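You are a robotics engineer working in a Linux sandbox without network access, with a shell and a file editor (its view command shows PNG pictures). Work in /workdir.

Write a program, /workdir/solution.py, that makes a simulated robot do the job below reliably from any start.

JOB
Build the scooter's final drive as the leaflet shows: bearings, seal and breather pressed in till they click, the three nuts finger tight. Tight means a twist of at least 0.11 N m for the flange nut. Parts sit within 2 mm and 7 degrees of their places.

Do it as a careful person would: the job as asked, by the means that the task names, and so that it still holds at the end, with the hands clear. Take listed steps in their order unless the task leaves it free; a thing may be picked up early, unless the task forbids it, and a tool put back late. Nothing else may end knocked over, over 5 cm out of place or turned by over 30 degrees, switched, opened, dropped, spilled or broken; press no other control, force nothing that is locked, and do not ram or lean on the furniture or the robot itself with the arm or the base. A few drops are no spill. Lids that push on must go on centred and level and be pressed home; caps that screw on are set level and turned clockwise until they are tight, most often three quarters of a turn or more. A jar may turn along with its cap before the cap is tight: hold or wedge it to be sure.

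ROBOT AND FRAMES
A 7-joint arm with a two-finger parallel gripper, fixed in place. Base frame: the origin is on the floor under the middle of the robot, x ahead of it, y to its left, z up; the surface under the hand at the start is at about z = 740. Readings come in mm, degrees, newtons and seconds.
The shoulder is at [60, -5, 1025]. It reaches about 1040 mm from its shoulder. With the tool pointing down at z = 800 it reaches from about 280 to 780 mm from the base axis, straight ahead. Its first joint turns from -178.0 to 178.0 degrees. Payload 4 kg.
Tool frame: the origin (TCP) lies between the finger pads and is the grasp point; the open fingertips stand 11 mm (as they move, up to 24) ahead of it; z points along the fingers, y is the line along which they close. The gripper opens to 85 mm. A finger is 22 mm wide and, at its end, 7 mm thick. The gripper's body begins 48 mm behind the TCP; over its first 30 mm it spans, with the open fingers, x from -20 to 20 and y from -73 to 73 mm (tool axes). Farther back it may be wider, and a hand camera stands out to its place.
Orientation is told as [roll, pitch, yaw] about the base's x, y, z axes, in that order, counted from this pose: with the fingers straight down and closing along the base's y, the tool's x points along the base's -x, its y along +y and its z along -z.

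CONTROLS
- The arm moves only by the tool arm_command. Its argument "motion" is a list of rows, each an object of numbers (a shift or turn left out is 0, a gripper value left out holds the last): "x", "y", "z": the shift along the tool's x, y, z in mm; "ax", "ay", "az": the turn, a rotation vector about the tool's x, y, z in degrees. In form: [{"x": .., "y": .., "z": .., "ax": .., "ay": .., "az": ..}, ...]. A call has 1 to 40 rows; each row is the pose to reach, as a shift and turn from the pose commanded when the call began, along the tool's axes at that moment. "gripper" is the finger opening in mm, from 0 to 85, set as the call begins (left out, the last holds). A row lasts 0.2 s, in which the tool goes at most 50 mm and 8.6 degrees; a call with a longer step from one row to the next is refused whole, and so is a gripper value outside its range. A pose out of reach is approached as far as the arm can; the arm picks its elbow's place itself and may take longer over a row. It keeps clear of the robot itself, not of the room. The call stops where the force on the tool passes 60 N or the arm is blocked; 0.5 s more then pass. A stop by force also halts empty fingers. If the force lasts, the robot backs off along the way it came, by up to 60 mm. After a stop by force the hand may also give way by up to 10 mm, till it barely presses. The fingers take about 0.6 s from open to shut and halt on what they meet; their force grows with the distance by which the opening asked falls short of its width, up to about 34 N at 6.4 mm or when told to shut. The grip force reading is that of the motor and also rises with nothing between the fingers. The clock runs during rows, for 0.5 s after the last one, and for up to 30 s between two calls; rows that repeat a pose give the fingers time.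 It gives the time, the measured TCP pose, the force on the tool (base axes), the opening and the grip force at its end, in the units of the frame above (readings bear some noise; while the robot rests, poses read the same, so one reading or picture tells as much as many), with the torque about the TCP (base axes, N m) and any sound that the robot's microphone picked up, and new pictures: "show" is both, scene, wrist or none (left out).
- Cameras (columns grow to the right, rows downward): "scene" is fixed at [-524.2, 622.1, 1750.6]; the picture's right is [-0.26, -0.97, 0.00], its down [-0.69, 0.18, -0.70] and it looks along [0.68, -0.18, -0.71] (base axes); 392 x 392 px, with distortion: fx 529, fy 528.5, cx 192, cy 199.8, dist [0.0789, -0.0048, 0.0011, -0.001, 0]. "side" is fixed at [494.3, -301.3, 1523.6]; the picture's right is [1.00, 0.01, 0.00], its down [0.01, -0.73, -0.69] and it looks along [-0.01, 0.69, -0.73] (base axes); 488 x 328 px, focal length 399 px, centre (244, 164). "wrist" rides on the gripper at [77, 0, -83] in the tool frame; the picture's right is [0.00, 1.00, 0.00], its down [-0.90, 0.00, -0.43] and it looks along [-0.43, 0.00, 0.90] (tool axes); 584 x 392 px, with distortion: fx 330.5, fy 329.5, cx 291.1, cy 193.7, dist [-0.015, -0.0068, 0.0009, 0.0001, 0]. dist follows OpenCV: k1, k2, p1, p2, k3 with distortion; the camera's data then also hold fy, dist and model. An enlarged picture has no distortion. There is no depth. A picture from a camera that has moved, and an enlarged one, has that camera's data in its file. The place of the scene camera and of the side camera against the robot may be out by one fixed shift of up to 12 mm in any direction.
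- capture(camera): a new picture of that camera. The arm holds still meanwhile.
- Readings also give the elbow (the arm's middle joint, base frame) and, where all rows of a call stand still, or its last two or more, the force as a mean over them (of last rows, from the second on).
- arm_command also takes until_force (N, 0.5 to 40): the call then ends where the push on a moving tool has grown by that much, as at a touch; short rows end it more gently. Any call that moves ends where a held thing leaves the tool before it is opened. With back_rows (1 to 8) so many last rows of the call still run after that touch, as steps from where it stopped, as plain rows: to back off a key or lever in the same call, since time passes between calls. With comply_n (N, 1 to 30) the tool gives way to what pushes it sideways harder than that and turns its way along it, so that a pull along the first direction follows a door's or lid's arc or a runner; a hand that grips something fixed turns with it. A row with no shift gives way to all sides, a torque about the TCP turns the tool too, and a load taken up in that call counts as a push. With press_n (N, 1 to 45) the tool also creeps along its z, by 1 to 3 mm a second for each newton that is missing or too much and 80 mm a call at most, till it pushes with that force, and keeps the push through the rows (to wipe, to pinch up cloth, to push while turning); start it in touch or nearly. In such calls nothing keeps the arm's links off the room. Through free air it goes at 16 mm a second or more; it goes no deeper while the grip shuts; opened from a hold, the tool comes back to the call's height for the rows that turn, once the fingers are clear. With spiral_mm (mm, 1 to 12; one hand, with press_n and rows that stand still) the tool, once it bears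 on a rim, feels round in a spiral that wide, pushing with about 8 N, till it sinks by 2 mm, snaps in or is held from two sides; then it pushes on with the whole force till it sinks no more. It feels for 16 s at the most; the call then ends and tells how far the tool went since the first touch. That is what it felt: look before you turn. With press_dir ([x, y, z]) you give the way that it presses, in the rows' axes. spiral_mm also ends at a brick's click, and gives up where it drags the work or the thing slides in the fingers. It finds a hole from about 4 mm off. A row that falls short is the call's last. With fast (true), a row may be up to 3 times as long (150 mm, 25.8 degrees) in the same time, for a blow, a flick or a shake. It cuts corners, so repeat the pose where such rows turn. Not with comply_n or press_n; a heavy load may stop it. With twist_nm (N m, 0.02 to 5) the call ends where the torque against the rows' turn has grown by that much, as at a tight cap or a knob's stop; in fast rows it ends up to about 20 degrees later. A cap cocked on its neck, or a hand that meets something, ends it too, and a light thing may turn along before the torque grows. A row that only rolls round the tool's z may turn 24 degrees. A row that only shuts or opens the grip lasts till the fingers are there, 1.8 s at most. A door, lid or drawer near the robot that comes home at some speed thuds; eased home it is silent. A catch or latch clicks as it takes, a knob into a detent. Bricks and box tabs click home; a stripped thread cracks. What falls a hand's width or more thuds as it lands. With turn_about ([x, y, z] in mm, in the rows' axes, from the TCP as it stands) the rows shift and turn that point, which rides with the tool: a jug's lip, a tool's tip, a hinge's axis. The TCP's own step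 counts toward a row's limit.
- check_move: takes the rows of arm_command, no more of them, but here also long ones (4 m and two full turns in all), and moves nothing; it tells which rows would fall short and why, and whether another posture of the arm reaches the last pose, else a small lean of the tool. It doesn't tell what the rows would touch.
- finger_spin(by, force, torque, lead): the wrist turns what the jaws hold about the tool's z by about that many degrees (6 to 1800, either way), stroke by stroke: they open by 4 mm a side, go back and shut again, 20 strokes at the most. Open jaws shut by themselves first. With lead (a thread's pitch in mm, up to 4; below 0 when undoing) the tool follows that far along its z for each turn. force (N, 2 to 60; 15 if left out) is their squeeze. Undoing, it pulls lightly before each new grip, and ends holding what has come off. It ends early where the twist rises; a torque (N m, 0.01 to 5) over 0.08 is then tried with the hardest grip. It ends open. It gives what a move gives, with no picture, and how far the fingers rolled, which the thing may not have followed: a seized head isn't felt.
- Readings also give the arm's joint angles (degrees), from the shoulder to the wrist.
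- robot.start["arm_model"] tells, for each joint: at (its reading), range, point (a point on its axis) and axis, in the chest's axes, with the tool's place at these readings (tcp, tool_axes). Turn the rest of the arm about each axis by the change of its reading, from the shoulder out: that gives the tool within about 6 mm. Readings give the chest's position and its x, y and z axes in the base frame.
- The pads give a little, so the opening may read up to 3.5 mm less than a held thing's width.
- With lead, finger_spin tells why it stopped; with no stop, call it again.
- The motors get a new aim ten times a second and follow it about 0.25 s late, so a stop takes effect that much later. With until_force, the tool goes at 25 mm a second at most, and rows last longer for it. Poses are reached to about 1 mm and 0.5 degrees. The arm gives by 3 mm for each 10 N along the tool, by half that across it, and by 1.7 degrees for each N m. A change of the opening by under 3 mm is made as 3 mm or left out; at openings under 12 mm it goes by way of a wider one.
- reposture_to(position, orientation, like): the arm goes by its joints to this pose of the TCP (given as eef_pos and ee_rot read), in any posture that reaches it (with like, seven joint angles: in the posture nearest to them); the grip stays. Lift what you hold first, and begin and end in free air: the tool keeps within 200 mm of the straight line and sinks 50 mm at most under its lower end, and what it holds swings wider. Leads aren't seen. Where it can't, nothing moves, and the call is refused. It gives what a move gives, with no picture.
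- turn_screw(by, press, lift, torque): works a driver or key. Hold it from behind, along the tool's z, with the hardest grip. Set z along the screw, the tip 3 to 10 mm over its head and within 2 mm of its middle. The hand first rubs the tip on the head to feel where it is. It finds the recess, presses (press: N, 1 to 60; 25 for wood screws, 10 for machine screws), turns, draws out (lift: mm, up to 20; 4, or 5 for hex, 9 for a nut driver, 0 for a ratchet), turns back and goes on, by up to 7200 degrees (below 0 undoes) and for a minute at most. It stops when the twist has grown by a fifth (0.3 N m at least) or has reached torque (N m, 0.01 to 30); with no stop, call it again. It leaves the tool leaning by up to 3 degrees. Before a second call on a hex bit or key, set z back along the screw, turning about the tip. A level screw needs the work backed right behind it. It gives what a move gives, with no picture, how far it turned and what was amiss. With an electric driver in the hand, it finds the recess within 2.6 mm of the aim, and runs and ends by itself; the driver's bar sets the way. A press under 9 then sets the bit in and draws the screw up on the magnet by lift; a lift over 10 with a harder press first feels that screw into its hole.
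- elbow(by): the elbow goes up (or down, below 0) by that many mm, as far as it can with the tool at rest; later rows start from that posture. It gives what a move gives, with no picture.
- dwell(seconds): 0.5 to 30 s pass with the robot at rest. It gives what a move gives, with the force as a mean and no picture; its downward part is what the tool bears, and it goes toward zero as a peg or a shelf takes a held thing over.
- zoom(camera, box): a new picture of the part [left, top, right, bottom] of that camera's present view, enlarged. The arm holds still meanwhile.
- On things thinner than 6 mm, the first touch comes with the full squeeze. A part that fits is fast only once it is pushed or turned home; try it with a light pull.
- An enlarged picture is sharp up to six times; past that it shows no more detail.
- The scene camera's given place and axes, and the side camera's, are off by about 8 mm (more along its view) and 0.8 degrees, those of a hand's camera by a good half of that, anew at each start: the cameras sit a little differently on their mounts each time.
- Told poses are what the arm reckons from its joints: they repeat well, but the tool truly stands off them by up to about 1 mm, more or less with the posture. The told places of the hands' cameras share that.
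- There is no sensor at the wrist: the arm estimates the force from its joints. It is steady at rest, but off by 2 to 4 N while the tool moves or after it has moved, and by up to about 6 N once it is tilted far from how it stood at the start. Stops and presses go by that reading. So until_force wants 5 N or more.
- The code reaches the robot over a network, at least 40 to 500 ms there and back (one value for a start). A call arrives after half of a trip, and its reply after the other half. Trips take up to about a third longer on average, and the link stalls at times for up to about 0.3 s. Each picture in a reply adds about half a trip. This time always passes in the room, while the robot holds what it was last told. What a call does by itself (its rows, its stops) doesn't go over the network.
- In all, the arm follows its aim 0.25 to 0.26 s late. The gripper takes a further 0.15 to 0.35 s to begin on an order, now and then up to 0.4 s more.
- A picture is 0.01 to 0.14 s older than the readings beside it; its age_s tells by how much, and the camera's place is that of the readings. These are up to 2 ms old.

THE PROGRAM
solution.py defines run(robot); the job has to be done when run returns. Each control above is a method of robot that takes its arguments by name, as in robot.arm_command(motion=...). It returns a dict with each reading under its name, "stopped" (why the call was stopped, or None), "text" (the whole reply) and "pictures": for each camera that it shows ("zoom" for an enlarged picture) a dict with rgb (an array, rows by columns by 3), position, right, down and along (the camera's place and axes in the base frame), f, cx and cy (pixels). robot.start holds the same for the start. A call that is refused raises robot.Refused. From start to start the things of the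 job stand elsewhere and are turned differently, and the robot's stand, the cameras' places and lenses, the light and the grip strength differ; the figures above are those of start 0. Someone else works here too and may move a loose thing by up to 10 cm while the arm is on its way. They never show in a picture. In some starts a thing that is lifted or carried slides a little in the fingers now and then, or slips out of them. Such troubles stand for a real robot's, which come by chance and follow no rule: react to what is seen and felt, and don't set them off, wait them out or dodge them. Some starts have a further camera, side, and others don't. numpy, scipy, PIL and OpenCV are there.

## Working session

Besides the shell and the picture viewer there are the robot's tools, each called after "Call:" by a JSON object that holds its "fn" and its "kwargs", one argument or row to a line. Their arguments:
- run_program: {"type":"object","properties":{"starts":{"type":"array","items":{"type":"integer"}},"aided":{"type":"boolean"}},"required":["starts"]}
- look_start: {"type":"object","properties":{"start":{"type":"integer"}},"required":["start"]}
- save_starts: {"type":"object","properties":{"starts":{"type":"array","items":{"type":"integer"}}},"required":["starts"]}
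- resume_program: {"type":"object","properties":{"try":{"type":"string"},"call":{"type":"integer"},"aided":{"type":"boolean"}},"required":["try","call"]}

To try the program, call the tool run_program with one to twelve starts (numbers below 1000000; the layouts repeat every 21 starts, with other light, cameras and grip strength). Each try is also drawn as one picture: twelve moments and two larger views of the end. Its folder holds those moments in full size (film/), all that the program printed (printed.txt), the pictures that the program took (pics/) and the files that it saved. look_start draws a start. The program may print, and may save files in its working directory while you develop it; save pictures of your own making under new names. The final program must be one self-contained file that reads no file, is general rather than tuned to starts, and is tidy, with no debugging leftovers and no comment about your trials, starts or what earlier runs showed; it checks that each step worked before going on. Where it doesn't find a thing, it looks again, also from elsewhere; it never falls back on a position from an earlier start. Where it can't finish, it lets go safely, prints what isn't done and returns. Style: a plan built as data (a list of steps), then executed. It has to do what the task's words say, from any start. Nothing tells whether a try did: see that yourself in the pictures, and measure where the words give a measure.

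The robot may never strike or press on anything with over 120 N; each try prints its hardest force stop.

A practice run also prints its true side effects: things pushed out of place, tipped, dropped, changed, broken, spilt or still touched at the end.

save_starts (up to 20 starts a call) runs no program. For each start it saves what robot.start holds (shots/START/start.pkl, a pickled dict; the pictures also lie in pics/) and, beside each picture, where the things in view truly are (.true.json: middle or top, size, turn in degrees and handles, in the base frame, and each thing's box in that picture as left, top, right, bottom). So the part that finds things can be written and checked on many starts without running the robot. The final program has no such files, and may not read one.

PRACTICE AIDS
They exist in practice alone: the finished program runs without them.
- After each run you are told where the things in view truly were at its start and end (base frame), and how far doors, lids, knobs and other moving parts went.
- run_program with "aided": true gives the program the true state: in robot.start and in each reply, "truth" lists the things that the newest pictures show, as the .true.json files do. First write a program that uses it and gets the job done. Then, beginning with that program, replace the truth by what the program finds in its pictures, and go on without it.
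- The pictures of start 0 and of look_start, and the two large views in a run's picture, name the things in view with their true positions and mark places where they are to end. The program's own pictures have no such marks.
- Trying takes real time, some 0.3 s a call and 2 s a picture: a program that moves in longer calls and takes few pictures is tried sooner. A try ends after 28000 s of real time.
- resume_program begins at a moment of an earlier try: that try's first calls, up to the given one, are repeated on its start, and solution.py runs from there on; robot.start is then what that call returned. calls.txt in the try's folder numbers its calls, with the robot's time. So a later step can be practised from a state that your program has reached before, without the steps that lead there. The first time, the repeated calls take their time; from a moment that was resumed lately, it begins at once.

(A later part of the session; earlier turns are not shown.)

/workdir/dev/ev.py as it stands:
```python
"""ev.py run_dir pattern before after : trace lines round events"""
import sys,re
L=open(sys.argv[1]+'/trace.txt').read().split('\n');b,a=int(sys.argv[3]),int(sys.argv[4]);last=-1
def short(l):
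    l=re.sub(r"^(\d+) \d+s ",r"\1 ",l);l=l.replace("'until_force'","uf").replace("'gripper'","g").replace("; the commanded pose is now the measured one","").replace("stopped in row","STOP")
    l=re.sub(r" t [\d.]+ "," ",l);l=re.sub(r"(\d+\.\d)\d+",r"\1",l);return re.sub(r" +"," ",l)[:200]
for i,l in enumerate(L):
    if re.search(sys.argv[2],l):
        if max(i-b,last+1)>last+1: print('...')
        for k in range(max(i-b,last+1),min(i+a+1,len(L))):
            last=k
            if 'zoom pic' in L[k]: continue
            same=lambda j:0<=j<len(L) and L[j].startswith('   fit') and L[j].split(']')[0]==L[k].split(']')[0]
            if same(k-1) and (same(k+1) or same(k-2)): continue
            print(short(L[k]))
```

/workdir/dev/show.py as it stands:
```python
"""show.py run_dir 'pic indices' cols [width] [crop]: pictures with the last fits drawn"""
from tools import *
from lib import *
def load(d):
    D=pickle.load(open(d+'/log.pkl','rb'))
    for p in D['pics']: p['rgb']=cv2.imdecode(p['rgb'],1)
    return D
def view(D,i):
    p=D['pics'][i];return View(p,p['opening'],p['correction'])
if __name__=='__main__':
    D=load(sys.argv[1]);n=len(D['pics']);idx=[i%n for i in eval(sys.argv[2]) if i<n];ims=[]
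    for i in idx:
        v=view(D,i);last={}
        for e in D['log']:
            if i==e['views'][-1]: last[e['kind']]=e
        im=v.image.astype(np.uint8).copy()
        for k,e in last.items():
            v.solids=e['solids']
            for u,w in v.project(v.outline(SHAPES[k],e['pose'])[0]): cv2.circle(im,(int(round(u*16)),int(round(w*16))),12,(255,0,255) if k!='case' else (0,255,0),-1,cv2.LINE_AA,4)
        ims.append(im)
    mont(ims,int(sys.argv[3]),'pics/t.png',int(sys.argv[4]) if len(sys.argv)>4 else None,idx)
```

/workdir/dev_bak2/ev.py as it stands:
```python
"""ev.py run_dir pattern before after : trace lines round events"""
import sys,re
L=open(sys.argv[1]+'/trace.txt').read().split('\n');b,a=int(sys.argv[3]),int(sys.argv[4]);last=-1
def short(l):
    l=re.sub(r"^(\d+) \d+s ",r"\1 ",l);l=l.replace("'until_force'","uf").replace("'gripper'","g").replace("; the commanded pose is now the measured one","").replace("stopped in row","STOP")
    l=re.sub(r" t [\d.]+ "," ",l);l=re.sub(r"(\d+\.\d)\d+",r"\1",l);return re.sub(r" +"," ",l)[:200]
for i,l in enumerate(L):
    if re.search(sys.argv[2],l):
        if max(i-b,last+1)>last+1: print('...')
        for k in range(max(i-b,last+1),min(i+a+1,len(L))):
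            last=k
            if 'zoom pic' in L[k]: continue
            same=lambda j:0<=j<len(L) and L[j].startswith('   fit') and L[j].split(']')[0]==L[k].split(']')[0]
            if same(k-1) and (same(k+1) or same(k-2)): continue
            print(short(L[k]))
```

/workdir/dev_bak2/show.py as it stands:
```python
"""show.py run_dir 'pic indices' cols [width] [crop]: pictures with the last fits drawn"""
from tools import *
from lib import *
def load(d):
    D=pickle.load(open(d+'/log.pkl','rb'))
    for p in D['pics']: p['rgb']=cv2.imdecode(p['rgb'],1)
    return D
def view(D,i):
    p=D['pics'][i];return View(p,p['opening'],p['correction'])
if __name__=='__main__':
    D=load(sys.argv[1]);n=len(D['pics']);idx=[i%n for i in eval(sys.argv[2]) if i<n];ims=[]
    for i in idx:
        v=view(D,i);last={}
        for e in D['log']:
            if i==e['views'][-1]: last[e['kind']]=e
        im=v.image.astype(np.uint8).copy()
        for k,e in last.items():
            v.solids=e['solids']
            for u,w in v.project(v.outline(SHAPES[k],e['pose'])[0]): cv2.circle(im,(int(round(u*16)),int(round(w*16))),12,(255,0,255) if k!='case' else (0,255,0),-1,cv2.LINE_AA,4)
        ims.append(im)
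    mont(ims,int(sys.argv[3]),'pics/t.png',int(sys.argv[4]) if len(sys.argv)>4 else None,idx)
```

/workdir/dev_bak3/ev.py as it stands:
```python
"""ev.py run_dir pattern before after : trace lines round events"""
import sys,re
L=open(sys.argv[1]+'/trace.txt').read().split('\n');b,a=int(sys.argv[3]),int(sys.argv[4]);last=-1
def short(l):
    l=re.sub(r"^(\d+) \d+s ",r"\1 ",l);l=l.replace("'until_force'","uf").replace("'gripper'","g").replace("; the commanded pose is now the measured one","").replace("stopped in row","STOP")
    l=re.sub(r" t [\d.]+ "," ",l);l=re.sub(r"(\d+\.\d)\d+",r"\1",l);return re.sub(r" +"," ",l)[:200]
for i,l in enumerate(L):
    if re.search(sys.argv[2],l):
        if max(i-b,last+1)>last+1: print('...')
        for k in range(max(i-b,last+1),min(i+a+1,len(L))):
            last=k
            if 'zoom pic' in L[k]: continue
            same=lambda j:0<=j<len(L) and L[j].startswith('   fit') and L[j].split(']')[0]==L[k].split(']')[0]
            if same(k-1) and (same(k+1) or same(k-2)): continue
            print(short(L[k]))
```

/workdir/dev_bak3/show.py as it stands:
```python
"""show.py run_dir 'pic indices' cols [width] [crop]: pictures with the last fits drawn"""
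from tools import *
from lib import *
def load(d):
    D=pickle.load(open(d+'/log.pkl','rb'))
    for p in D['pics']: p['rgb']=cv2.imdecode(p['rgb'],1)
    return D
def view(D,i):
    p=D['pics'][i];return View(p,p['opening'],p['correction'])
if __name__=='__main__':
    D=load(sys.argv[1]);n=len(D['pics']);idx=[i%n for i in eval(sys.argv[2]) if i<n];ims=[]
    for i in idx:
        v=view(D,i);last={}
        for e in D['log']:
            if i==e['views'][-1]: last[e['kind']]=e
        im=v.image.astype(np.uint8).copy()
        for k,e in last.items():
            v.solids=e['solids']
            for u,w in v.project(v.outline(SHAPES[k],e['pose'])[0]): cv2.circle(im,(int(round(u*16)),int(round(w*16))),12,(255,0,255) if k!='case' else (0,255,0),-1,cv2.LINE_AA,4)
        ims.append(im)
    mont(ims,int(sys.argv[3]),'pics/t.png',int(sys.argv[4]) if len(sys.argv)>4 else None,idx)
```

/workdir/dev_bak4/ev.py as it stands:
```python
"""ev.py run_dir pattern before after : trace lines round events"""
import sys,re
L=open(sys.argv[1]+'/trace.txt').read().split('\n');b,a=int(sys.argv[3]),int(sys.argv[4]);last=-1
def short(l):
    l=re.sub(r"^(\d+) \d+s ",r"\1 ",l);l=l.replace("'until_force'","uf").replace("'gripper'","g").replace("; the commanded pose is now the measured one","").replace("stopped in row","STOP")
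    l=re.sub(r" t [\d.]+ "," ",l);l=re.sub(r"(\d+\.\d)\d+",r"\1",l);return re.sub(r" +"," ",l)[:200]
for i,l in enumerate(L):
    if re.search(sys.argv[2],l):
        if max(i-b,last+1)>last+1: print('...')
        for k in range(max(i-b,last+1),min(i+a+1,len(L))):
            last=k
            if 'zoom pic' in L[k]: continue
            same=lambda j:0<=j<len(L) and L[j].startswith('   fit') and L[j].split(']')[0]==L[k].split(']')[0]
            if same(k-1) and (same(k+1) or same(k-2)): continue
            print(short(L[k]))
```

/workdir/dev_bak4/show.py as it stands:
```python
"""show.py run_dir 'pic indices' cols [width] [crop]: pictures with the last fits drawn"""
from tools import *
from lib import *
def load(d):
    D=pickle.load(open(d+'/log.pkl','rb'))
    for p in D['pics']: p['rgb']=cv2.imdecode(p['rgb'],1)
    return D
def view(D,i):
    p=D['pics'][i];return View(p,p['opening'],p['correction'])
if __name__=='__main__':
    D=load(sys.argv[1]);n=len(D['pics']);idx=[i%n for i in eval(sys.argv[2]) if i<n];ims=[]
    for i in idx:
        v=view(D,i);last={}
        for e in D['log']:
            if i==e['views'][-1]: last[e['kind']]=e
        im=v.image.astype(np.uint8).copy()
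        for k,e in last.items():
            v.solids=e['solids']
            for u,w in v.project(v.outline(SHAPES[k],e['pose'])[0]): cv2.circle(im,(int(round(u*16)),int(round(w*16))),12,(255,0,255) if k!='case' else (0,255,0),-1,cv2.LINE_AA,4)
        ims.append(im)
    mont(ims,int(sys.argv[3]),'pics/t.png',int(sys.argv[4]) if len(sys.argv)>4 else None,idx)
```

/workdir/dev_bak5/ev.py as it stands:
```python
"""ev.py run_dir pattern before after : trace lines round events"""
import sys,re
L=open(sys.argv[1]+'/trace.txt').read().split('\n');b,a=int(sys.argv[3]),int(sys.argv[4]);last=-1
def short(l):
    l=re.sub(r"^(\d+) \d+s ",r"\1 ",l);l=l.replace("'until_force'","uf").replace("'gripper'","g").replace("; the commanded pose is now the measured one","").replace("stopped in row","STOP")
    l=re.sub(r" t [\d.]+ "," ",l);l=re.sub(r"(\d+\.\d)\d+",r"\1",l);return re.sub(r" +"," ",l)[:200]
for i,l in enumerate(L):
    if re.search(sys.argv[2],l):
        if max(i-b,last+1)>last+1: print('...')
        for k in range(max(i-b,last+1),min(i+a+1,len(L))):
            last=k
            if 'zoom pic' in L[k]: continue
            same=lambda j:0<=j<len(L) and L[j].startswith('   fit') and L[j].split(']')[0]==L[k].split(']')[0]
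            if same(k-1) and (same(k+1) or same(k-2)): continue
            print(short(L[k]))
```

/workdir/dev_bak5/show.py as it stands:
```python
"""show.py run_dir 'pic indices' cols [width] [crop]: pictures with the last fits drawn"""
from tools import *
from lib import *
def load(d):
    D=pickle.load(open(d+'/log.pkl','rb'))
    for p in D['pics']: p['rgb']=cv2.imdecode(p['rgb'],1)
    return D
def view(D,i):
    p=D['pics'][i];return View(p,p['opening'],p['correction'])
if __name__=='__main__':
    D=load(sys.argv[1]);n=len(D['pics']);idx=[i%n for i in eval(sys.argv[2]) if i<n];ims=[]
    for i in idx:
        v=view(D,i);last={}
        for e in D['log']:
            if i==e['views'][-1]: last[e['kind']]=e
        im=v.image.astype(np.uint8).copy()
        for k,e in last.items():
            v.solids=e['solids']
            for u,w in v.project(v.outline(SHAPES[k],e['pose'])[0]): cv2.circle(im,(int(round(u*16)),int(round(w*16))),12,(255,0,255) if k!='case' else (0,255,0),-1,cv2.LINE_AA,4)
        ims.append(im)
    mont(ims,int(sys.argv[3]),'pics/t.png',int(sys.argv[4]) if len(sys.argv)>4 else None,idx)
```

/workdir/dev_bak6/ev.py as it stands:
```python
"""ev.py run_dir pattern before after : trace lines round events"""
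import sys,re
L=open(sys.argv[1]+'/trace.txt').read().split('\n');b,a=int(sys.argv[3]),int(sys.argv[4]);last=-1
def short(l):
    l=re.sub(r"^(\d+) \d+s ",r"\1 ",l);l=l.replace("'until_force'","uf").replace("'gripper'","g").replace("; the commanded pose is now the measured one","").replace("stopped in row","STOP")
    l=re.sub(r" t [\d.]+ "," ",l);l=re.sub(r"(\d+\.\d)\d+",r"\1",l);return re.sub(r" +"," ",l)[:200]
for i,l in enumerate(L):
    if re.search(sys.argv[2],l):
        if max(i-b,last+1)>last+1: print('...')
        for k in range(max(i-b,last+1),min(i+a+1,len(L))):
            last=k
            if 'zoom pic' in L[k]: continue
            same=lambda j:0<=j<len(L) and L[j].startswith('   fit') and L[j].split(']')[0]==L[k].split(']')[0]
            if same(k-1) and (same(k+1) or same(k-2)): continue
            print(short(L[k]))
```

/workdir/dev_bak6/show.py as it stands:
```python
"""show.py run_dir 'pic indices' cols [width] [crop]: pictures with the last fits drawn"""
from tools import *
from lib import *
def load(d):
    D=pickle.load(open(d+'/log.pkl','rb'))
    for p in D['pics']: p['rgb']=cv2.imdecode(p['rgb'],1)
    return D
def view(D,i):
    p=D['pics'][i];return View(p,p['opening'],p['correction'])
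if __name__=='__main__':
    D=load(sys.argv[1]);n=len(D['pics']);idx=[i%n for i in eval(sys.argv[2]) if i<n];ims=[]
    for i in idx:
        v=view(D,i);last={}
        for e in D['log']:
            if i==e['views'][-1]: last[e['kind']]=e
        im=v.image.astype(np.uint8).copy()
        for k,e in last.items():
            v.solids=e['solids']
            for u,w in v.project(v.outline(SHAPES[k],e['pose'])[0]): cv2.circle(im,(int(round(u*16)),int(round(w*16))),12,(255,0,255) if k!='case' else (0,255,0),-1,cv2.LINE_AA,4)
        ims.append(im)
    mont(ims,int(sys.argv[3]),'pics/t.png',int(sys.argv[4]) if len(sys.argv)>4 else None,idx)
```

```bash
cd /workdir; ls runs/024_start51; ls dev; python3 dev/ev.py runs/024_start51 "missed the gasket" 16 26 | cut -c1-200
```

```text
calls.txt
film
film.png
log.pkl
pics
printed.txt
solution.py
trace.txt
arm.py
ba0.py
ba1.pkl
ba1.py
ba2.py
ba3.py
base.py
build.py
cal0.npy
cals.pkl
dist.py
efit.py
ev.py
exp1.py
exp2.py
exp3.py
gal.py
geo.py
job.py
lib.py
lint.py
m2.py
mont.py
noscrew.py
rec.py
rs.py
rs.sh
show.py
side.py
t1.py
t10.py
t11.py
t12.py
t13.py
t14.py
t15.py
t16.py
t17.py
t18.py
t19.py
t2.py
t20.py
t21.py
t22.py
t23.py
t24.pkl
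t24.py
t25.py
t26.py
t27.py
t28.pkl
t28.py
t29.py
t3.py
t30.py
t4.py
t4_0.pkl
t4_1.pkl
t5.py
t6.py
t7.py
t8.py
t9.py
tools.py
vision.py
x1.py
x2.py
x3.py
x4.py
z1.py
...
 fit gasket [92] [242.8 520.8 752.3 ] d [ 0.0 -0.1 -0. ] yaw -37.1 tilt 0.0 q 0.9
263 arm 14 {g: 25.0} [223.4, 480.4, 792.3] [-0.3, 0.1, -41.3] F [0.7, -0.6, -0.1] w 25.7 0.0 e 1316 
 fit gasket [93] [242.6 520.9 752.3 ] d [-0.1 0.0 -0. ] yaw -37.1 tilt 0.0 q 0.9
 fit gasket [92, 93] [242.7 520.8 752.3 ] d [ 0.0 -0.0 -0. ] yaw -37.1 tilt 0.0 q 0.9
 fit gasket [93] [242.6 520.9 752.3 ] d [-0.0 0.0 -0. ] yaw -37.1 tilt 0.0 q 0.9
265 arm 3 {uf: 7} [223.9, 479.9, 770.8] [0.2, 0.0, -41.8] F [-1.9, 0.3, -0.3] w 25.7 0.0 e 1307 
 fit gasket [94] [242.5 520.8 752.3 ] d [ 0.3 -0.1 -0. ] yaw -37.1 tilt 0.0 q 0.9
267 arm 3 {g: 15.0} [224.1, 480.1, 771.3] [0.2, 0.0, -41.8] F [-1.7, 0.3, -0.2] w 16.0 0.5 e 1307 
268 arm 3 {g: 25.0} [224.1, 480.1, 771.3] [0.2, 0.0, -41.8] F [-1.9, 0.3, -0.3] w 24.8 0.1 e 1307 
# TROUBLE the fingers missed the gasket
269 arm 4 {} [224.0, 480.5, 875.9] [0.3, 0.1, -41.9] F [-0.6, -1.4, -1.2] w 24.8 0.0 e 1352 
270 arm 11 {} [265.6, 464.3, 875.3] [0.0, 0.0, -113.9] F [-1.3, 0.8, -0.9] w 24.8 0.1 e 1363 
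 fit gasket [95] [243.2 521.0 752.3 ] d [-0.2 0.2 -0. ] yaw -37.1 tilt 0.0 q 0.9
272 arm 14 {g: 25.0} [224.6, 480.1, 791.4] [0.1, 0.0, -42.0] F [-0.5, -2.8, 0.1] w 24.8 0.1 e 1316 
 fit gasket [96] [242.8 521.1 752.3] d [0.0 0.0 0. ] yaw -37.1 tilt 0.0 q 0.9
 fit gasket [95, 96] [243.1 521.0 752.3 ] d [ 0.3 -0.0 -0. ] yaw -37.1 tilt 0.0 q 0.9
 fit gasket [96] [242.8 521.1 752.3 ] d [-0.3 0.0 0. ] yaw -37.1 tilt 0.0 q 0.9
274 arm 3 {uf: 7} [222.7, 480.3, 770.5] [0.1, 0.0, -41.5] F [-1.0, -1.4, -0.8] w 24.8 0.0 e 1306 
 fit gasket [97] [242.6 520.8 752.3 ] d [-0.1 0.2 0. ] yaw -37.1 tilt 0.0 q 0.9
276 arm 3 {g: 15.0} [223.5, 481.1, 771.2] [-0.2, 0.1, -41.5] F [0.5, -1.5, -1.3] w 16.0 2.6 e 1306 
277 arm 4 {} [223.5, 481.2, 785.3] [-0.1, 0.1, -41.5] F [-1.4, -0.3, -3.7] w 16.0 2.5 e 1312 
278 arm 15 {} [508.2, 396.4, 873.6] [-0.1, 0.2, -42.5] F [-0.4, -1.5, -2.2] w 16.0 2.4 e 1295 
 fit gasket [98] [527.5 435.6 855.2] d [0.0 0.0 0.3] yaw -37.7 tilt 0.4 q 0.8
 fit case [98] [526.8 435.2 741.2 ] d [0.2 0.0 0. ] yaw -38.3 tilt 0.0 q 0.7
280 arm 3 {} [505.9, 396.3, 850.5] [0.1, -0.4, -43.1] F [-1.6, -0.6, 0.0] w 16.0 3.1 e 1290 
 fit gasket [99] [526.5 435.5 832.7 ] d [-0.0 -0. 0.3] yaw -38.3 tilt 0.2 q 0.8
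 fit case [99] [527.1 435.4 741.2 ] d [ 0.2 -0.2 0. ] yaw -38.2 tilt 0.0 q 0.8
```

```bash
cd /workdir; for d in runs/019_start* runs/024_start*; do echo "$d: $(awk '/=== step 12 /,/=== step 13 /' $d/trace.txt | grep -E '^[0-9]+ .*arm' | sed -E 's/.*\{([^}]*)\}.* w ([0-9.]+) ([0-9.-]+) e.*/\2\/\3/' | tr '\n' ' ')"; done
```

```text
runs/019_start33: 13.6/0.1 24.8/0.2 24.8/0.1 16.0/2.8 16.0/2.7 16.0/3.1 16.0/2.2 16.0/2.9 16.0/2.9 21.6/0.1 21.6/0.1 
runs/019_start34: 14.4/0.1 25.2/0.0 25.2/0.1 16.0/1.3 16.0/1.6 16.0/1.4 16.0/1.4 16.0/1.5 16.0/1.6 21.6/0.1 22.0/0.0 
runs/019_start35: 
runs/019_start36: 13.5/0.0 24.7/0.1 24.4/0.0 16.1/3.3 16.1/3.2 16.1/3.3 16.1/3.5 16.1/3.8 16.1/3.3 16.1/3.4 21.6/0.0 21.6/0.0 
runs/019_start37: 
runs/019_start38: 
runs/019_start39: 14.4/0.1 25.5/0.1 25.5/0.0 15.9/4.1 15.9/4.3 15.9/4.6 15.9/4.2 15.9/4.1 15.9/4.0 21.5/0.1 21.5/0.0 
runs/019_start40: 
runs/019_start41: 
runs/019_start42: 13.5/0.0 24.4/0.1 24.4/0.1 16.1/3.6 16.1/4.0 16.1/3.5 16.1/3.9 16.1/3.9 16.1/3.8 21.6/0.0 21.6/0.1 
runs/019_start43: 
runs/019_start44: 13.7/0.1 25.5/0.1 25.5/0.1 15.9/3.8 15.9/3.0 15.9/3.1 15.9/3.7 15.9/3.7 15.9/3.9 15.9/3.6 21.5/0.1 21.5/0.1 
runs/024_start45: 13.5/0.1 24.7/0.1 24.7/0.0 16.1/3.9 16.1/4.1 16.1/4.3 16.1/4.5 16.1/4.4 16.1/4.1 21.6/0.0 21.6/0.0 
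runs/024_start46: 13.6/0.0 24.5/0.0 24.5/0.1 16.0/3.7 16.0/4.5 16.0/3.7 16.0/3.7 16.0/4.4 16.0/4.2 21.6/0.0 21.6/0.2 
runs/024_start47: 13.7/0.0 13.7/0.1 24.9/0.1 24.9/0.0 16.0/3.8 16.0/4.6 16.0/4.3 16.0/4.7 16.0/4.3 16.0/3.7 16.0/4.1 21.6/0.0 21.6/0.1 
runs/024_start48: 14.4/0.0 25.6/0.1 25.6/0.1 16.0/0.9 16.0/1.2 16.0/1.3 16.0/1.7 16.0/1.7 16.0/1.6 21.6/0.0 21.6/0.1 
runs/024_start49: 13.7/0.0 24.5/0.0 24.5/0.1 15.8/4.0 15.8/3.8 15.8/4.1 15.8/3.5 15.8/4.4 15.8/3.5 15.8/4.3 21.6/0.0 21.6/0.2 
runs/024_start50: 13.5/0.0 24.3/0.1 24.3/0.1 15.9/3.4 15.9/3.5 15.9/3.4 15.9/3.4 15.9/3.4 15.9/3.8 21.6/0.1 21.6/0.1 
runs/024_start51: 14.5/0.1 25.7/0.0 25.7/0.0 16.0/0.5 24.8/0.1 24.8/0.0 24.8/0.1 24.8/0.1 24.8/0.0 16.0/2.6 16.0/2.5 16.0/2.4 16.0/3.1 15.6/2.2 15.6/2.2 22.4/0.1 22.4/0.1 22.4/0.1 
runs/024_start52: 13.7/0.0 24.8/0.1 24.8/0.0 15.9/2.4 15.9/2.3 15.9/2.2 15.9/2.3 15.9/2.6 15.9/2.9 21.5/0.2 21.5/0.1 
runs/024_start53: 14.4/0.0 25.6/0.0 25.6/0.1 16.0/4.6 16.0/4.4 16.0/4.7 16.0/4.8 16.0/4.8 16.0/4.1 21.6/0.1 21.6/0.1 
runs/024_start54: 13.7/0.0 24.5/0.1 24.5/0.0 16.0/3.5 16.0/3.7 16.0/3.6 16.0/3.2 16.0/3.4 16.0/3.7 21.6/0.0 21.6/0.1 
```

```bash
cd /workdir; python3 dev/show.py runs/024_start51 "[94,97,98,99,100]" 3 584; awk '/=== step 12 /,/=== step 13 /' runs/024_start51/trace.txt | tail -14 | cut -c1-220; grep -n -i "crack\|heard\|tear\|snap" runs/024_start51/trace.txt | cut -c1-250 | head -20
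```

```text
282 680s arm 3 {'until_force': 10.0} t 459.4 [507.6, 396.2, 818.4] [-0.1, 0.2, -43.1] F [-0.1, -0.9, 3.6] w 15.6 2.2 e 1275  
# lower 30.9 
283 683s arm 2 {} t 460.4 [507.6, 396.2, 818.4] [-0.2, 0.2, -43.1] F [-0.7, -1.2, 2.5] w 15.6 2.2 e 1274  
284 686s arm 3 {'gripper': 22.0} t 462.1 [507.6, 396.2, 818.4] [-0.2, 0.2, -43.1] F [-1.5, -1.8, 1.7] w 22.4 0.1 e 1274  
285 688s arm 4 {} t 463.5 [507.3, 396.2, 839.5] [-0.1, 0.2, -43.1] F [-2.8, -0.4, -2.6] w 22.4 0.1 e 1283  
286 zoom pic 100
   fit case [100] [526.67 435.42 741.2 ] d [ 0.04 -0.07  0.  ] yaw -38.3 tilt 0.0 q 0.74
   fit gasket [100] [526.63 435.37 768.24] d [-0.04 -0.05 -0.56] yaw -38.3 tilt 0.5 q 0.55
287 693s arm 12 {} t 467.3 [525.6, 434.7, 885.3] [0.2, 0.0, -121.8] F [-1.5, -1.5, -0.6] w 22.4 0.1 e 1279  
288 zoom pic 101
   fit case [101] [527.04 435.4  741.2 ] d [ 0.36 -0.02 -0.  ] yaw -38.4 tilt 0.0 q 0.68
   fit gasket [100, 101] [526.82 435.45 767.67] d [-0.22  0.05 -0.33] yaw -38.3 tilt 0.6 q 0.61
# gauge (np.float64(-1.5), False) 
=== step 13 cover from call 288
69:51 214s arm 8 {'press_n': 30.0} t 113.4 [558.7, 409.9, 792.7] [0.1, 0.0, -147.9] F [-9.9, -10.8, 30.8] w 18.9 7.3 e 1238  heard: snap
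113:76 266s arm 8 {'press_n': 30.0} t 149.8 [524.6, 436.6, 792.8] [0.1, 0.1, -132.1] F [-12.1, -10.6, 29.7] w 18.4 1.3 e 1245  heard: snap
157:101 310s arm 8 {'press_n': 30.0} t 185.4 [493.5, 462.6, 792.8] [0.2, 0.1, 169.1] F [-10.5, -10.8, 30.4] w 20.1 6.4 e 1244  heard: snap
807:460 3235s arm 8 {'press_n': 30.0} t 1048.1 [558.4, 410.1, 844.1] [0.2, 0.3, -144.4] F [-8.7, -9.4, 29.5] w 18.0 1.3 e 1259  heard: snap
851:485 3375s arm 8 {'press_n': 30.0} t 1084.6 [499.0, 458.9, 850.5] [0.1, 0.4, -128.7] F [-8.4, -11.2, 30.6] w 0.0 20.3 e 1271  heard: snap
```

View /workdir/pics/t.png

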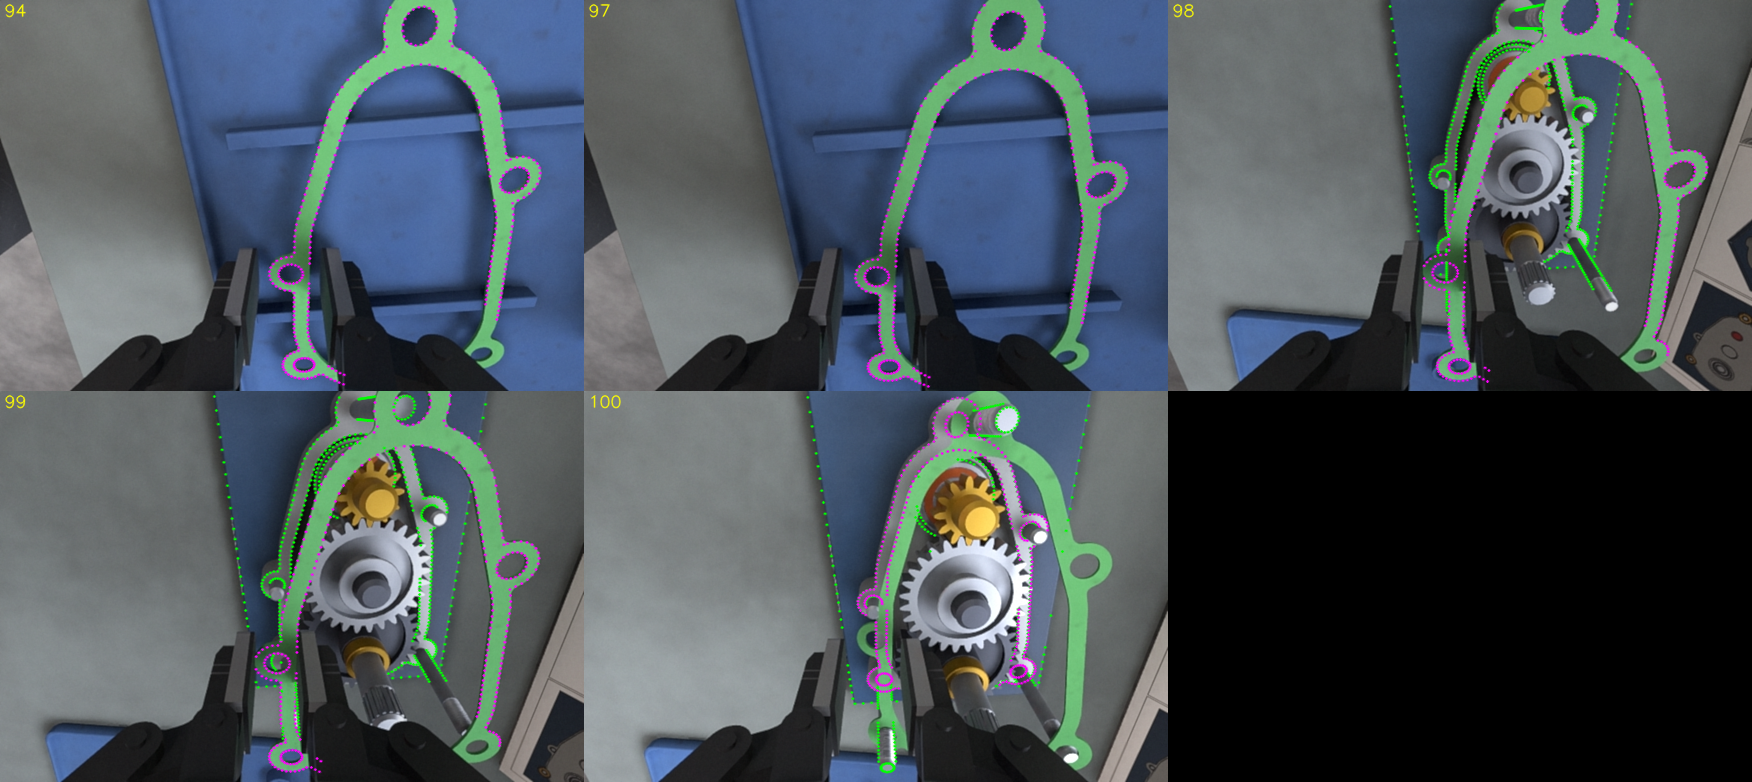

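```bash
cd /workdir; python3 dev/show.py runs/024_start51 "[99,100,101,105,106,107]" 3 640; awk '/=== step 12 /,/=== step 14 /' runs/024_start51/trace.txt | tail -62 | grep -v zoom | cut -c1-170; for d in runs/019_start* runs/024_start*; do echo "$d: $(awk '/=== step 12 /,/=== step 13 /' $d/trace.txt | grep -E "until_force': 10|# gauge|fit gasket" | tail -4| sed -E 's/.* F (\[[^]]*\]).*/F\1/; s/.*fit gasket.*yaw/yaw/' | tr '\n' ' ')"; done
```

```text
   fit gasket [97] [242.66 520.8  752.3 ] d [-0.14  0.21  0.  ] yaw -37.1 tilt 0.0 q 0.93
276 662s arm 3 {'gripper': 15.0} t 449.5 [223.5, 481.1, 771.2] [-0.2, 0.1, -41.5] F [0.5, -1.5, -1.3] w 16.0 2.6 e 1306  
277 664s arm 4 {} t 450.9 [223.5, 481.2, 785.3] [-0.1, 0.1, -41.5] F [-1.4, -0.3, -3.7] w 16.0 2.5 e 1312  
278 669s arm 15 {} t 454.6 [508.2, 396.4, 873.6] [-0.1, 0.2, -42.5] F [-0.4, -1.5, -2.2] w 16.0 2.4 e 1295  
   fit gasket [98] [527.53 435.65 855.24] d [0.07 0.08 0.38] yaw -37.7 tilt 0.4 q 0.87
   fit case [98] [526.88 435.23 741.2 ] d [0.22 0.03 0.  ] yaw -38.3 tilt 0.0 q 0.79
280 673s arm 3 {} t 456.5 [505.9, 396.3, 850.5] [0.1, -0.4, -43.1] F [-1.6, -0.6, 0.0] w 16.0 3.1 e 1290  
   fit gasket [99] [526.53 435.53 832.7 ] d [-0.03 -0.    0.35] yaw -38.3 tilt 0.2 q 0.87
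   fit case [99] [527.14 435.49 741.2 ] d [ 0.25 -0.24  0.  ] yaw -38.2 tilt 0.0 q 0.80
282 680s arm 3 {'until_force': 10.0} t 459.4 [507.6, 396.2, 818.4] [-0.1, 0.2, -43.1] F [-0.1, -0.9, 3.6] w 15.6 2.2 e 1275  
# lower 30.9 
283 683s arm 2 {} t 460.4 [507.6, 396.2, 818.4] [-0.2, 0.2, -43.1] F [-0.7, -1.2, 2.5] w 15.6 2.2 e 1274  
284 686s arm 3 {'gripper': 22.0} t 462.1 [507.6, 396.2, 818.4] [-0.2, 0.2, -43.1] F [-1.5, -1.8, 1.7] w 22.4 0.1 e 1274  
285 688s arm 4 {} t 463.5 [507.3, 396.2, 839.5] [-0.1, 0.2, -43.1] F [-2.8, -0.4, -2.6] w 22.4 0.1 e 1283  
   fit case [100] [526.67 435.42 741.2 ] d [ 0.04 -0.07  0.  ] yaw -38.3 tilt 0.0 q 0.74
   fit gasket [100] [526.63 435.37 768.24] d [-0.04 -0.05 -0.56] yaw -38.3 tilt 0.5 q 0.55
287 693s arm 12 {} t 467.3 [525.6, 434.7, 885.3] [0.2, 0.0, -121.8] F [-1.5, -1.5, -0.6] w 22.4 0.1 e 1279  
   fit case [101] [527.04 435.4  741.2 ] d [ 0.36 -0.02 -0.  ] yaw -38.4 tilt 0.0 q 0.68
   fit gasket [100, 101] [526.82 435.45 767.67] d [-0.22  0.05 -0.33] yaw -38.3 tilt 0.6 q 0.61
# gauge (np.float64(-1.5), False) 
=== step 13 cover from call 288
289 698s arm 7 {} t 470.2 [353.3, 579.3, 874.3] [0.1, -0.1, -116.9] F [-0.2, -0.4, -1.4] w 22.4 0.0 e 1263  
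   fit cover [102] [332.25 637.62 745.4 ] d [-0.34  0.08 -0.  ] yaw -37.1 tilt 0.0 q 0.83
   fit cover [102] [332.6  637.28 741.2 ] d [0.51 0.25 0.  ] yaw -37.5 tilt 0.0 q 0.55
291 704s arm 7 {'gripper': 31.0} t 474.0 [332.0, 638.0, 844.0] [0.0, 3.2, -82.0] F [0.0, -1.6, -1.5] w 31.6 0.0 e 1217  
   fit cover [103] [331.96 637.76 745.4 ] d [ 0.21  0.14 -0.  ] yaw -37.2 tilt 0.0 q 0.82
   fit cover [102, 103] [332.2  637.66 745.4 ] d [ 0.24 -0.1  -0.  ] yaw -37.1 tilt 0.0 q 0.81
   fit cover [102, 103] [331.54 635.55 741.2 ] d [-0.78  0.39  0.  ] yaw -36.9 tilt 0.0 q 0.44
   fit cover [103] [331.97 637.75 745.4 ] d [-0.23  0.09 -0.  ] yaw -37.2 tilt 0.0 q 0.82
293 708s arm 3 {'until_force': 7} t 476.7 [331.3, 638.3, 814.5] [0.0, 3.1, -82.0] F [-0.7, -1.4, -0.4] w 31.6 0.1 e 1206  
   fit cover [104] [331.68 637.88 745.4 ] d [ 0.22  0.12 -0.  ] yaw -37.2 tilt 0.0 q 0.78
295 714s arm 3 {'gripper': 0.0} t 478.8 [331.2, 638.8, 815.0] [0.1, 3.2, -81.9] F [-0.7, -1.3, 0.6] w 21.9 29.7 e 1206  
296 717s arm 4 {} t 480.3 [330.9, 638.4, 829.2] [-0.1, 3.1, -82.4] F [0.4, 0.0, -9.0] w 21.9 29.2 e 1211  
297 722s arm 14 {} t 483.8 [525.8, 435.7, 921.2] [0.0, 2.7, -83.2] F [0.2, -1.4, -7.0] w 21.9 30.0 e 1291  
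   fit cover [105] [526.12 434.5  851.19] d [-0.02 -0.06 -0.33] yaw -38.4 tilt 0.2 q 0.77
   fit case [105] [527.12 435.58 741.2 ] d [ 0.09 -0.32  0.  ] yaw -38.3 tilt 0.0 q 0.57
299 726s arm 2 {} t 485.5 [527.1, 436.8, 913.9] [-0.1, 2.7, -83.2] F [-1.1, -0.9, -6.6] w 21.9 30.0 e 1288  
   fit cover [106] [527.68 435.66 843.98] d [ 0.02  0.   -0.02] yaw -38.3 tilt 0.2 q 0.77
   fit case [106] [527.26 435.4  741.2 ] d [ 0.14 -0.17 -0.  ] yaw -38.3 tilt 0.0 q 0.57
301 751s arm 4 {'until_force': 10.0} t 490.1 [526.6, 436.4, 840.5] [0.1, 3.5, -83.2] F [-1.7, -0.8, 0.2] w 21.9 29.9 e 1268  
# lower -0.4 
302 770s arm 2 {} t 491.2 [526.6, 436.5, 840.5] [0.0, 2.9, -83.1] F [-2.7, 0.3, 3.7] w 21.9 29.6 e 1267  
303 792s arm 3 {'gripper': 28.0} t 493.5 [526.6, 436.5, 840.5] [0.0, 2.8, -83.1] F [-1.1, 0.0, 0.2] w 28.4 0.1 e 1267  
304 793s arm 4 {} t 494.9 [526.9, 435.9, 867.5] [0.0, 2.8, -83.1] F [-1.7, -0.7, -2.1] w 28.4 0.1 e 1275  
   fit case [107] [527.   435.62 741.2 ] d [-0.26  0.22  0.  ] yaw -38.4 tilt 0.0 q 0.62
   fit cover [107] [527.27 436.17 770.41] d [0.27 0.55 0.51] yaw -38.2 tilt 0.2 q 0.61
306 798s arm 12 {} t 498.7 [513.3, 431.3, 885.1] [0.0, -0.2, -162.9] F [-0.6, -2.2, -0.4] w 28.4 0.0 e 1290  
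   fit case [108] [526.95 435.43 741.2 ] d [-0.06 -0.19 -0.  ] yaw -38.4 tilt 0.0 q 0.76
   fit cover [107, 108] [527.45 435.98 770.2 ] d [0.51 0.55 0.7 ] yaw -38.2 tilt 0.3 q 0.66
# gauge (np.float64(-0.5), False) 
=== step 14 first nut from call 307
runs/019_start33: yaw -45.1 tilt 0.4 q 0.87 F[-0.2, 0.3, 0.4] yaw -44.9 tilt 0.2 q 0.75 # gauge (np.float64(0.1), False)  
runs/019_start34: yaw -54.2 tilt 0.0 q 0.87 F[-0.6, 1.3, -1.5] yaw -54.6 tilt 0.3 q 0.77 # gauge (np.float64(0.5), False)  
runs/019_start35: 
runs/019_start36: yaw -32.2 tilt 0.2 q 0.88 F[1.1, -0.7, 0.8] yaw -32.2 tilt 0.2 q 0.77 # gauge (np.float64(-0.0), False)  
runs/019_start37: 
runs/019_start38: 
runs/019_start39: yaw -30.7 tilt 0.3 q 0.85 F[0.1, 0.2, 0.7] yaw -30.6 tilt 0.2 q 0.78 # gauge (np.float64(0.2), False)  
runs/019_start40: 
runs/019_start41: 
runs/019_start42: yaw -41.9 tilt 0.2 q 0.88 F[0.8, -1.4, -0.2] yaw -42.1 tilt 0.1 q 0.75 # gauge (np.float64(-0.1), False)  
runs/019_start43: 
runs/019_start44: yaw 120.0 tilt 0.1 q 0.85 F[-0.8, -0.6, -0.1] yaw 119.9 tilt 0.2 q 0.73 # gauge (np.float64(0.4), False)  
runs/024_start45: yaw -52.2 tilt 0.2 q 0.85 F[-0.6, 0.0, 0.8] yaw -51.7 tilt 0.3 q 0.72 # gauge (np.float64(0.2), False)  
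runs/024_start46: yaw -45.5 tilt 0.2 q 0.87 F[-0.8, -2.2, 0.6] yaw -45.7 tilt 0.3 q 0.72 # gauge (np.float64(0.1), False)  
runs/024_start47: yaw 42.1 tilt 0.1 q 0.90 F[-0.7, 0.1, 1.5] yaw 42.0 tilt 0.3 q 0.70 # gauge (np.float64(0.0), False)  
runs/024_start48: yaw -42.9 tilt 0.2 q 0.85 F[-1.2, 0.5, -0.5] yaw -43.2 tilt 0.2 q 0.77 # gauge (np.float64(0.1), False)  
runs/024_start49: yaw 104.3 tilt 0.2 q 0.74 F[0.3, -0.8, 2.2] yaw 104.3 tilt 0.2 q 0.68 # gauge (np.float64(0.0), False)  
runs/024_start50: yaw -120.6 tilt 0.1 q 0.90 F[2.0, 0.2, 0.9] yaw -120.7 tilt 0.2 q 0.78 # gauge (np.float64(0.1), False)  
runs/024_start51: F[-0.1, -0.9, 3.6] yaw -38.3 tilt 0.5 q 0.55 yaw -38.3 tilt 0.6 q 0.61 # gauge (np.float64(-1.5), False)  
runs/024_start52: yaw -37.7 tilt 0.1 q 0.89 F[-0.2, 0.5, -0.3] yaw -38.1 tilt 0.2 q 0.74 # gauge (np.float64(0.4), False)  
runs/024_start53: yaw -45.0 tilt 0.1 q 0.89 F[0.6, -1.9, 1.6] yaw -45.0 tilt 0.1 q 0.75 # gauge (np.float64(0.3), False)  
runs/024_start54: yaw -44.9 tilt 0.3 q 0.89 F[0.9, -0.6, -0.3] yaw -45.2 tilt 0.1 q 0.75 # gauge (np.float64(-0.2), False)  
```

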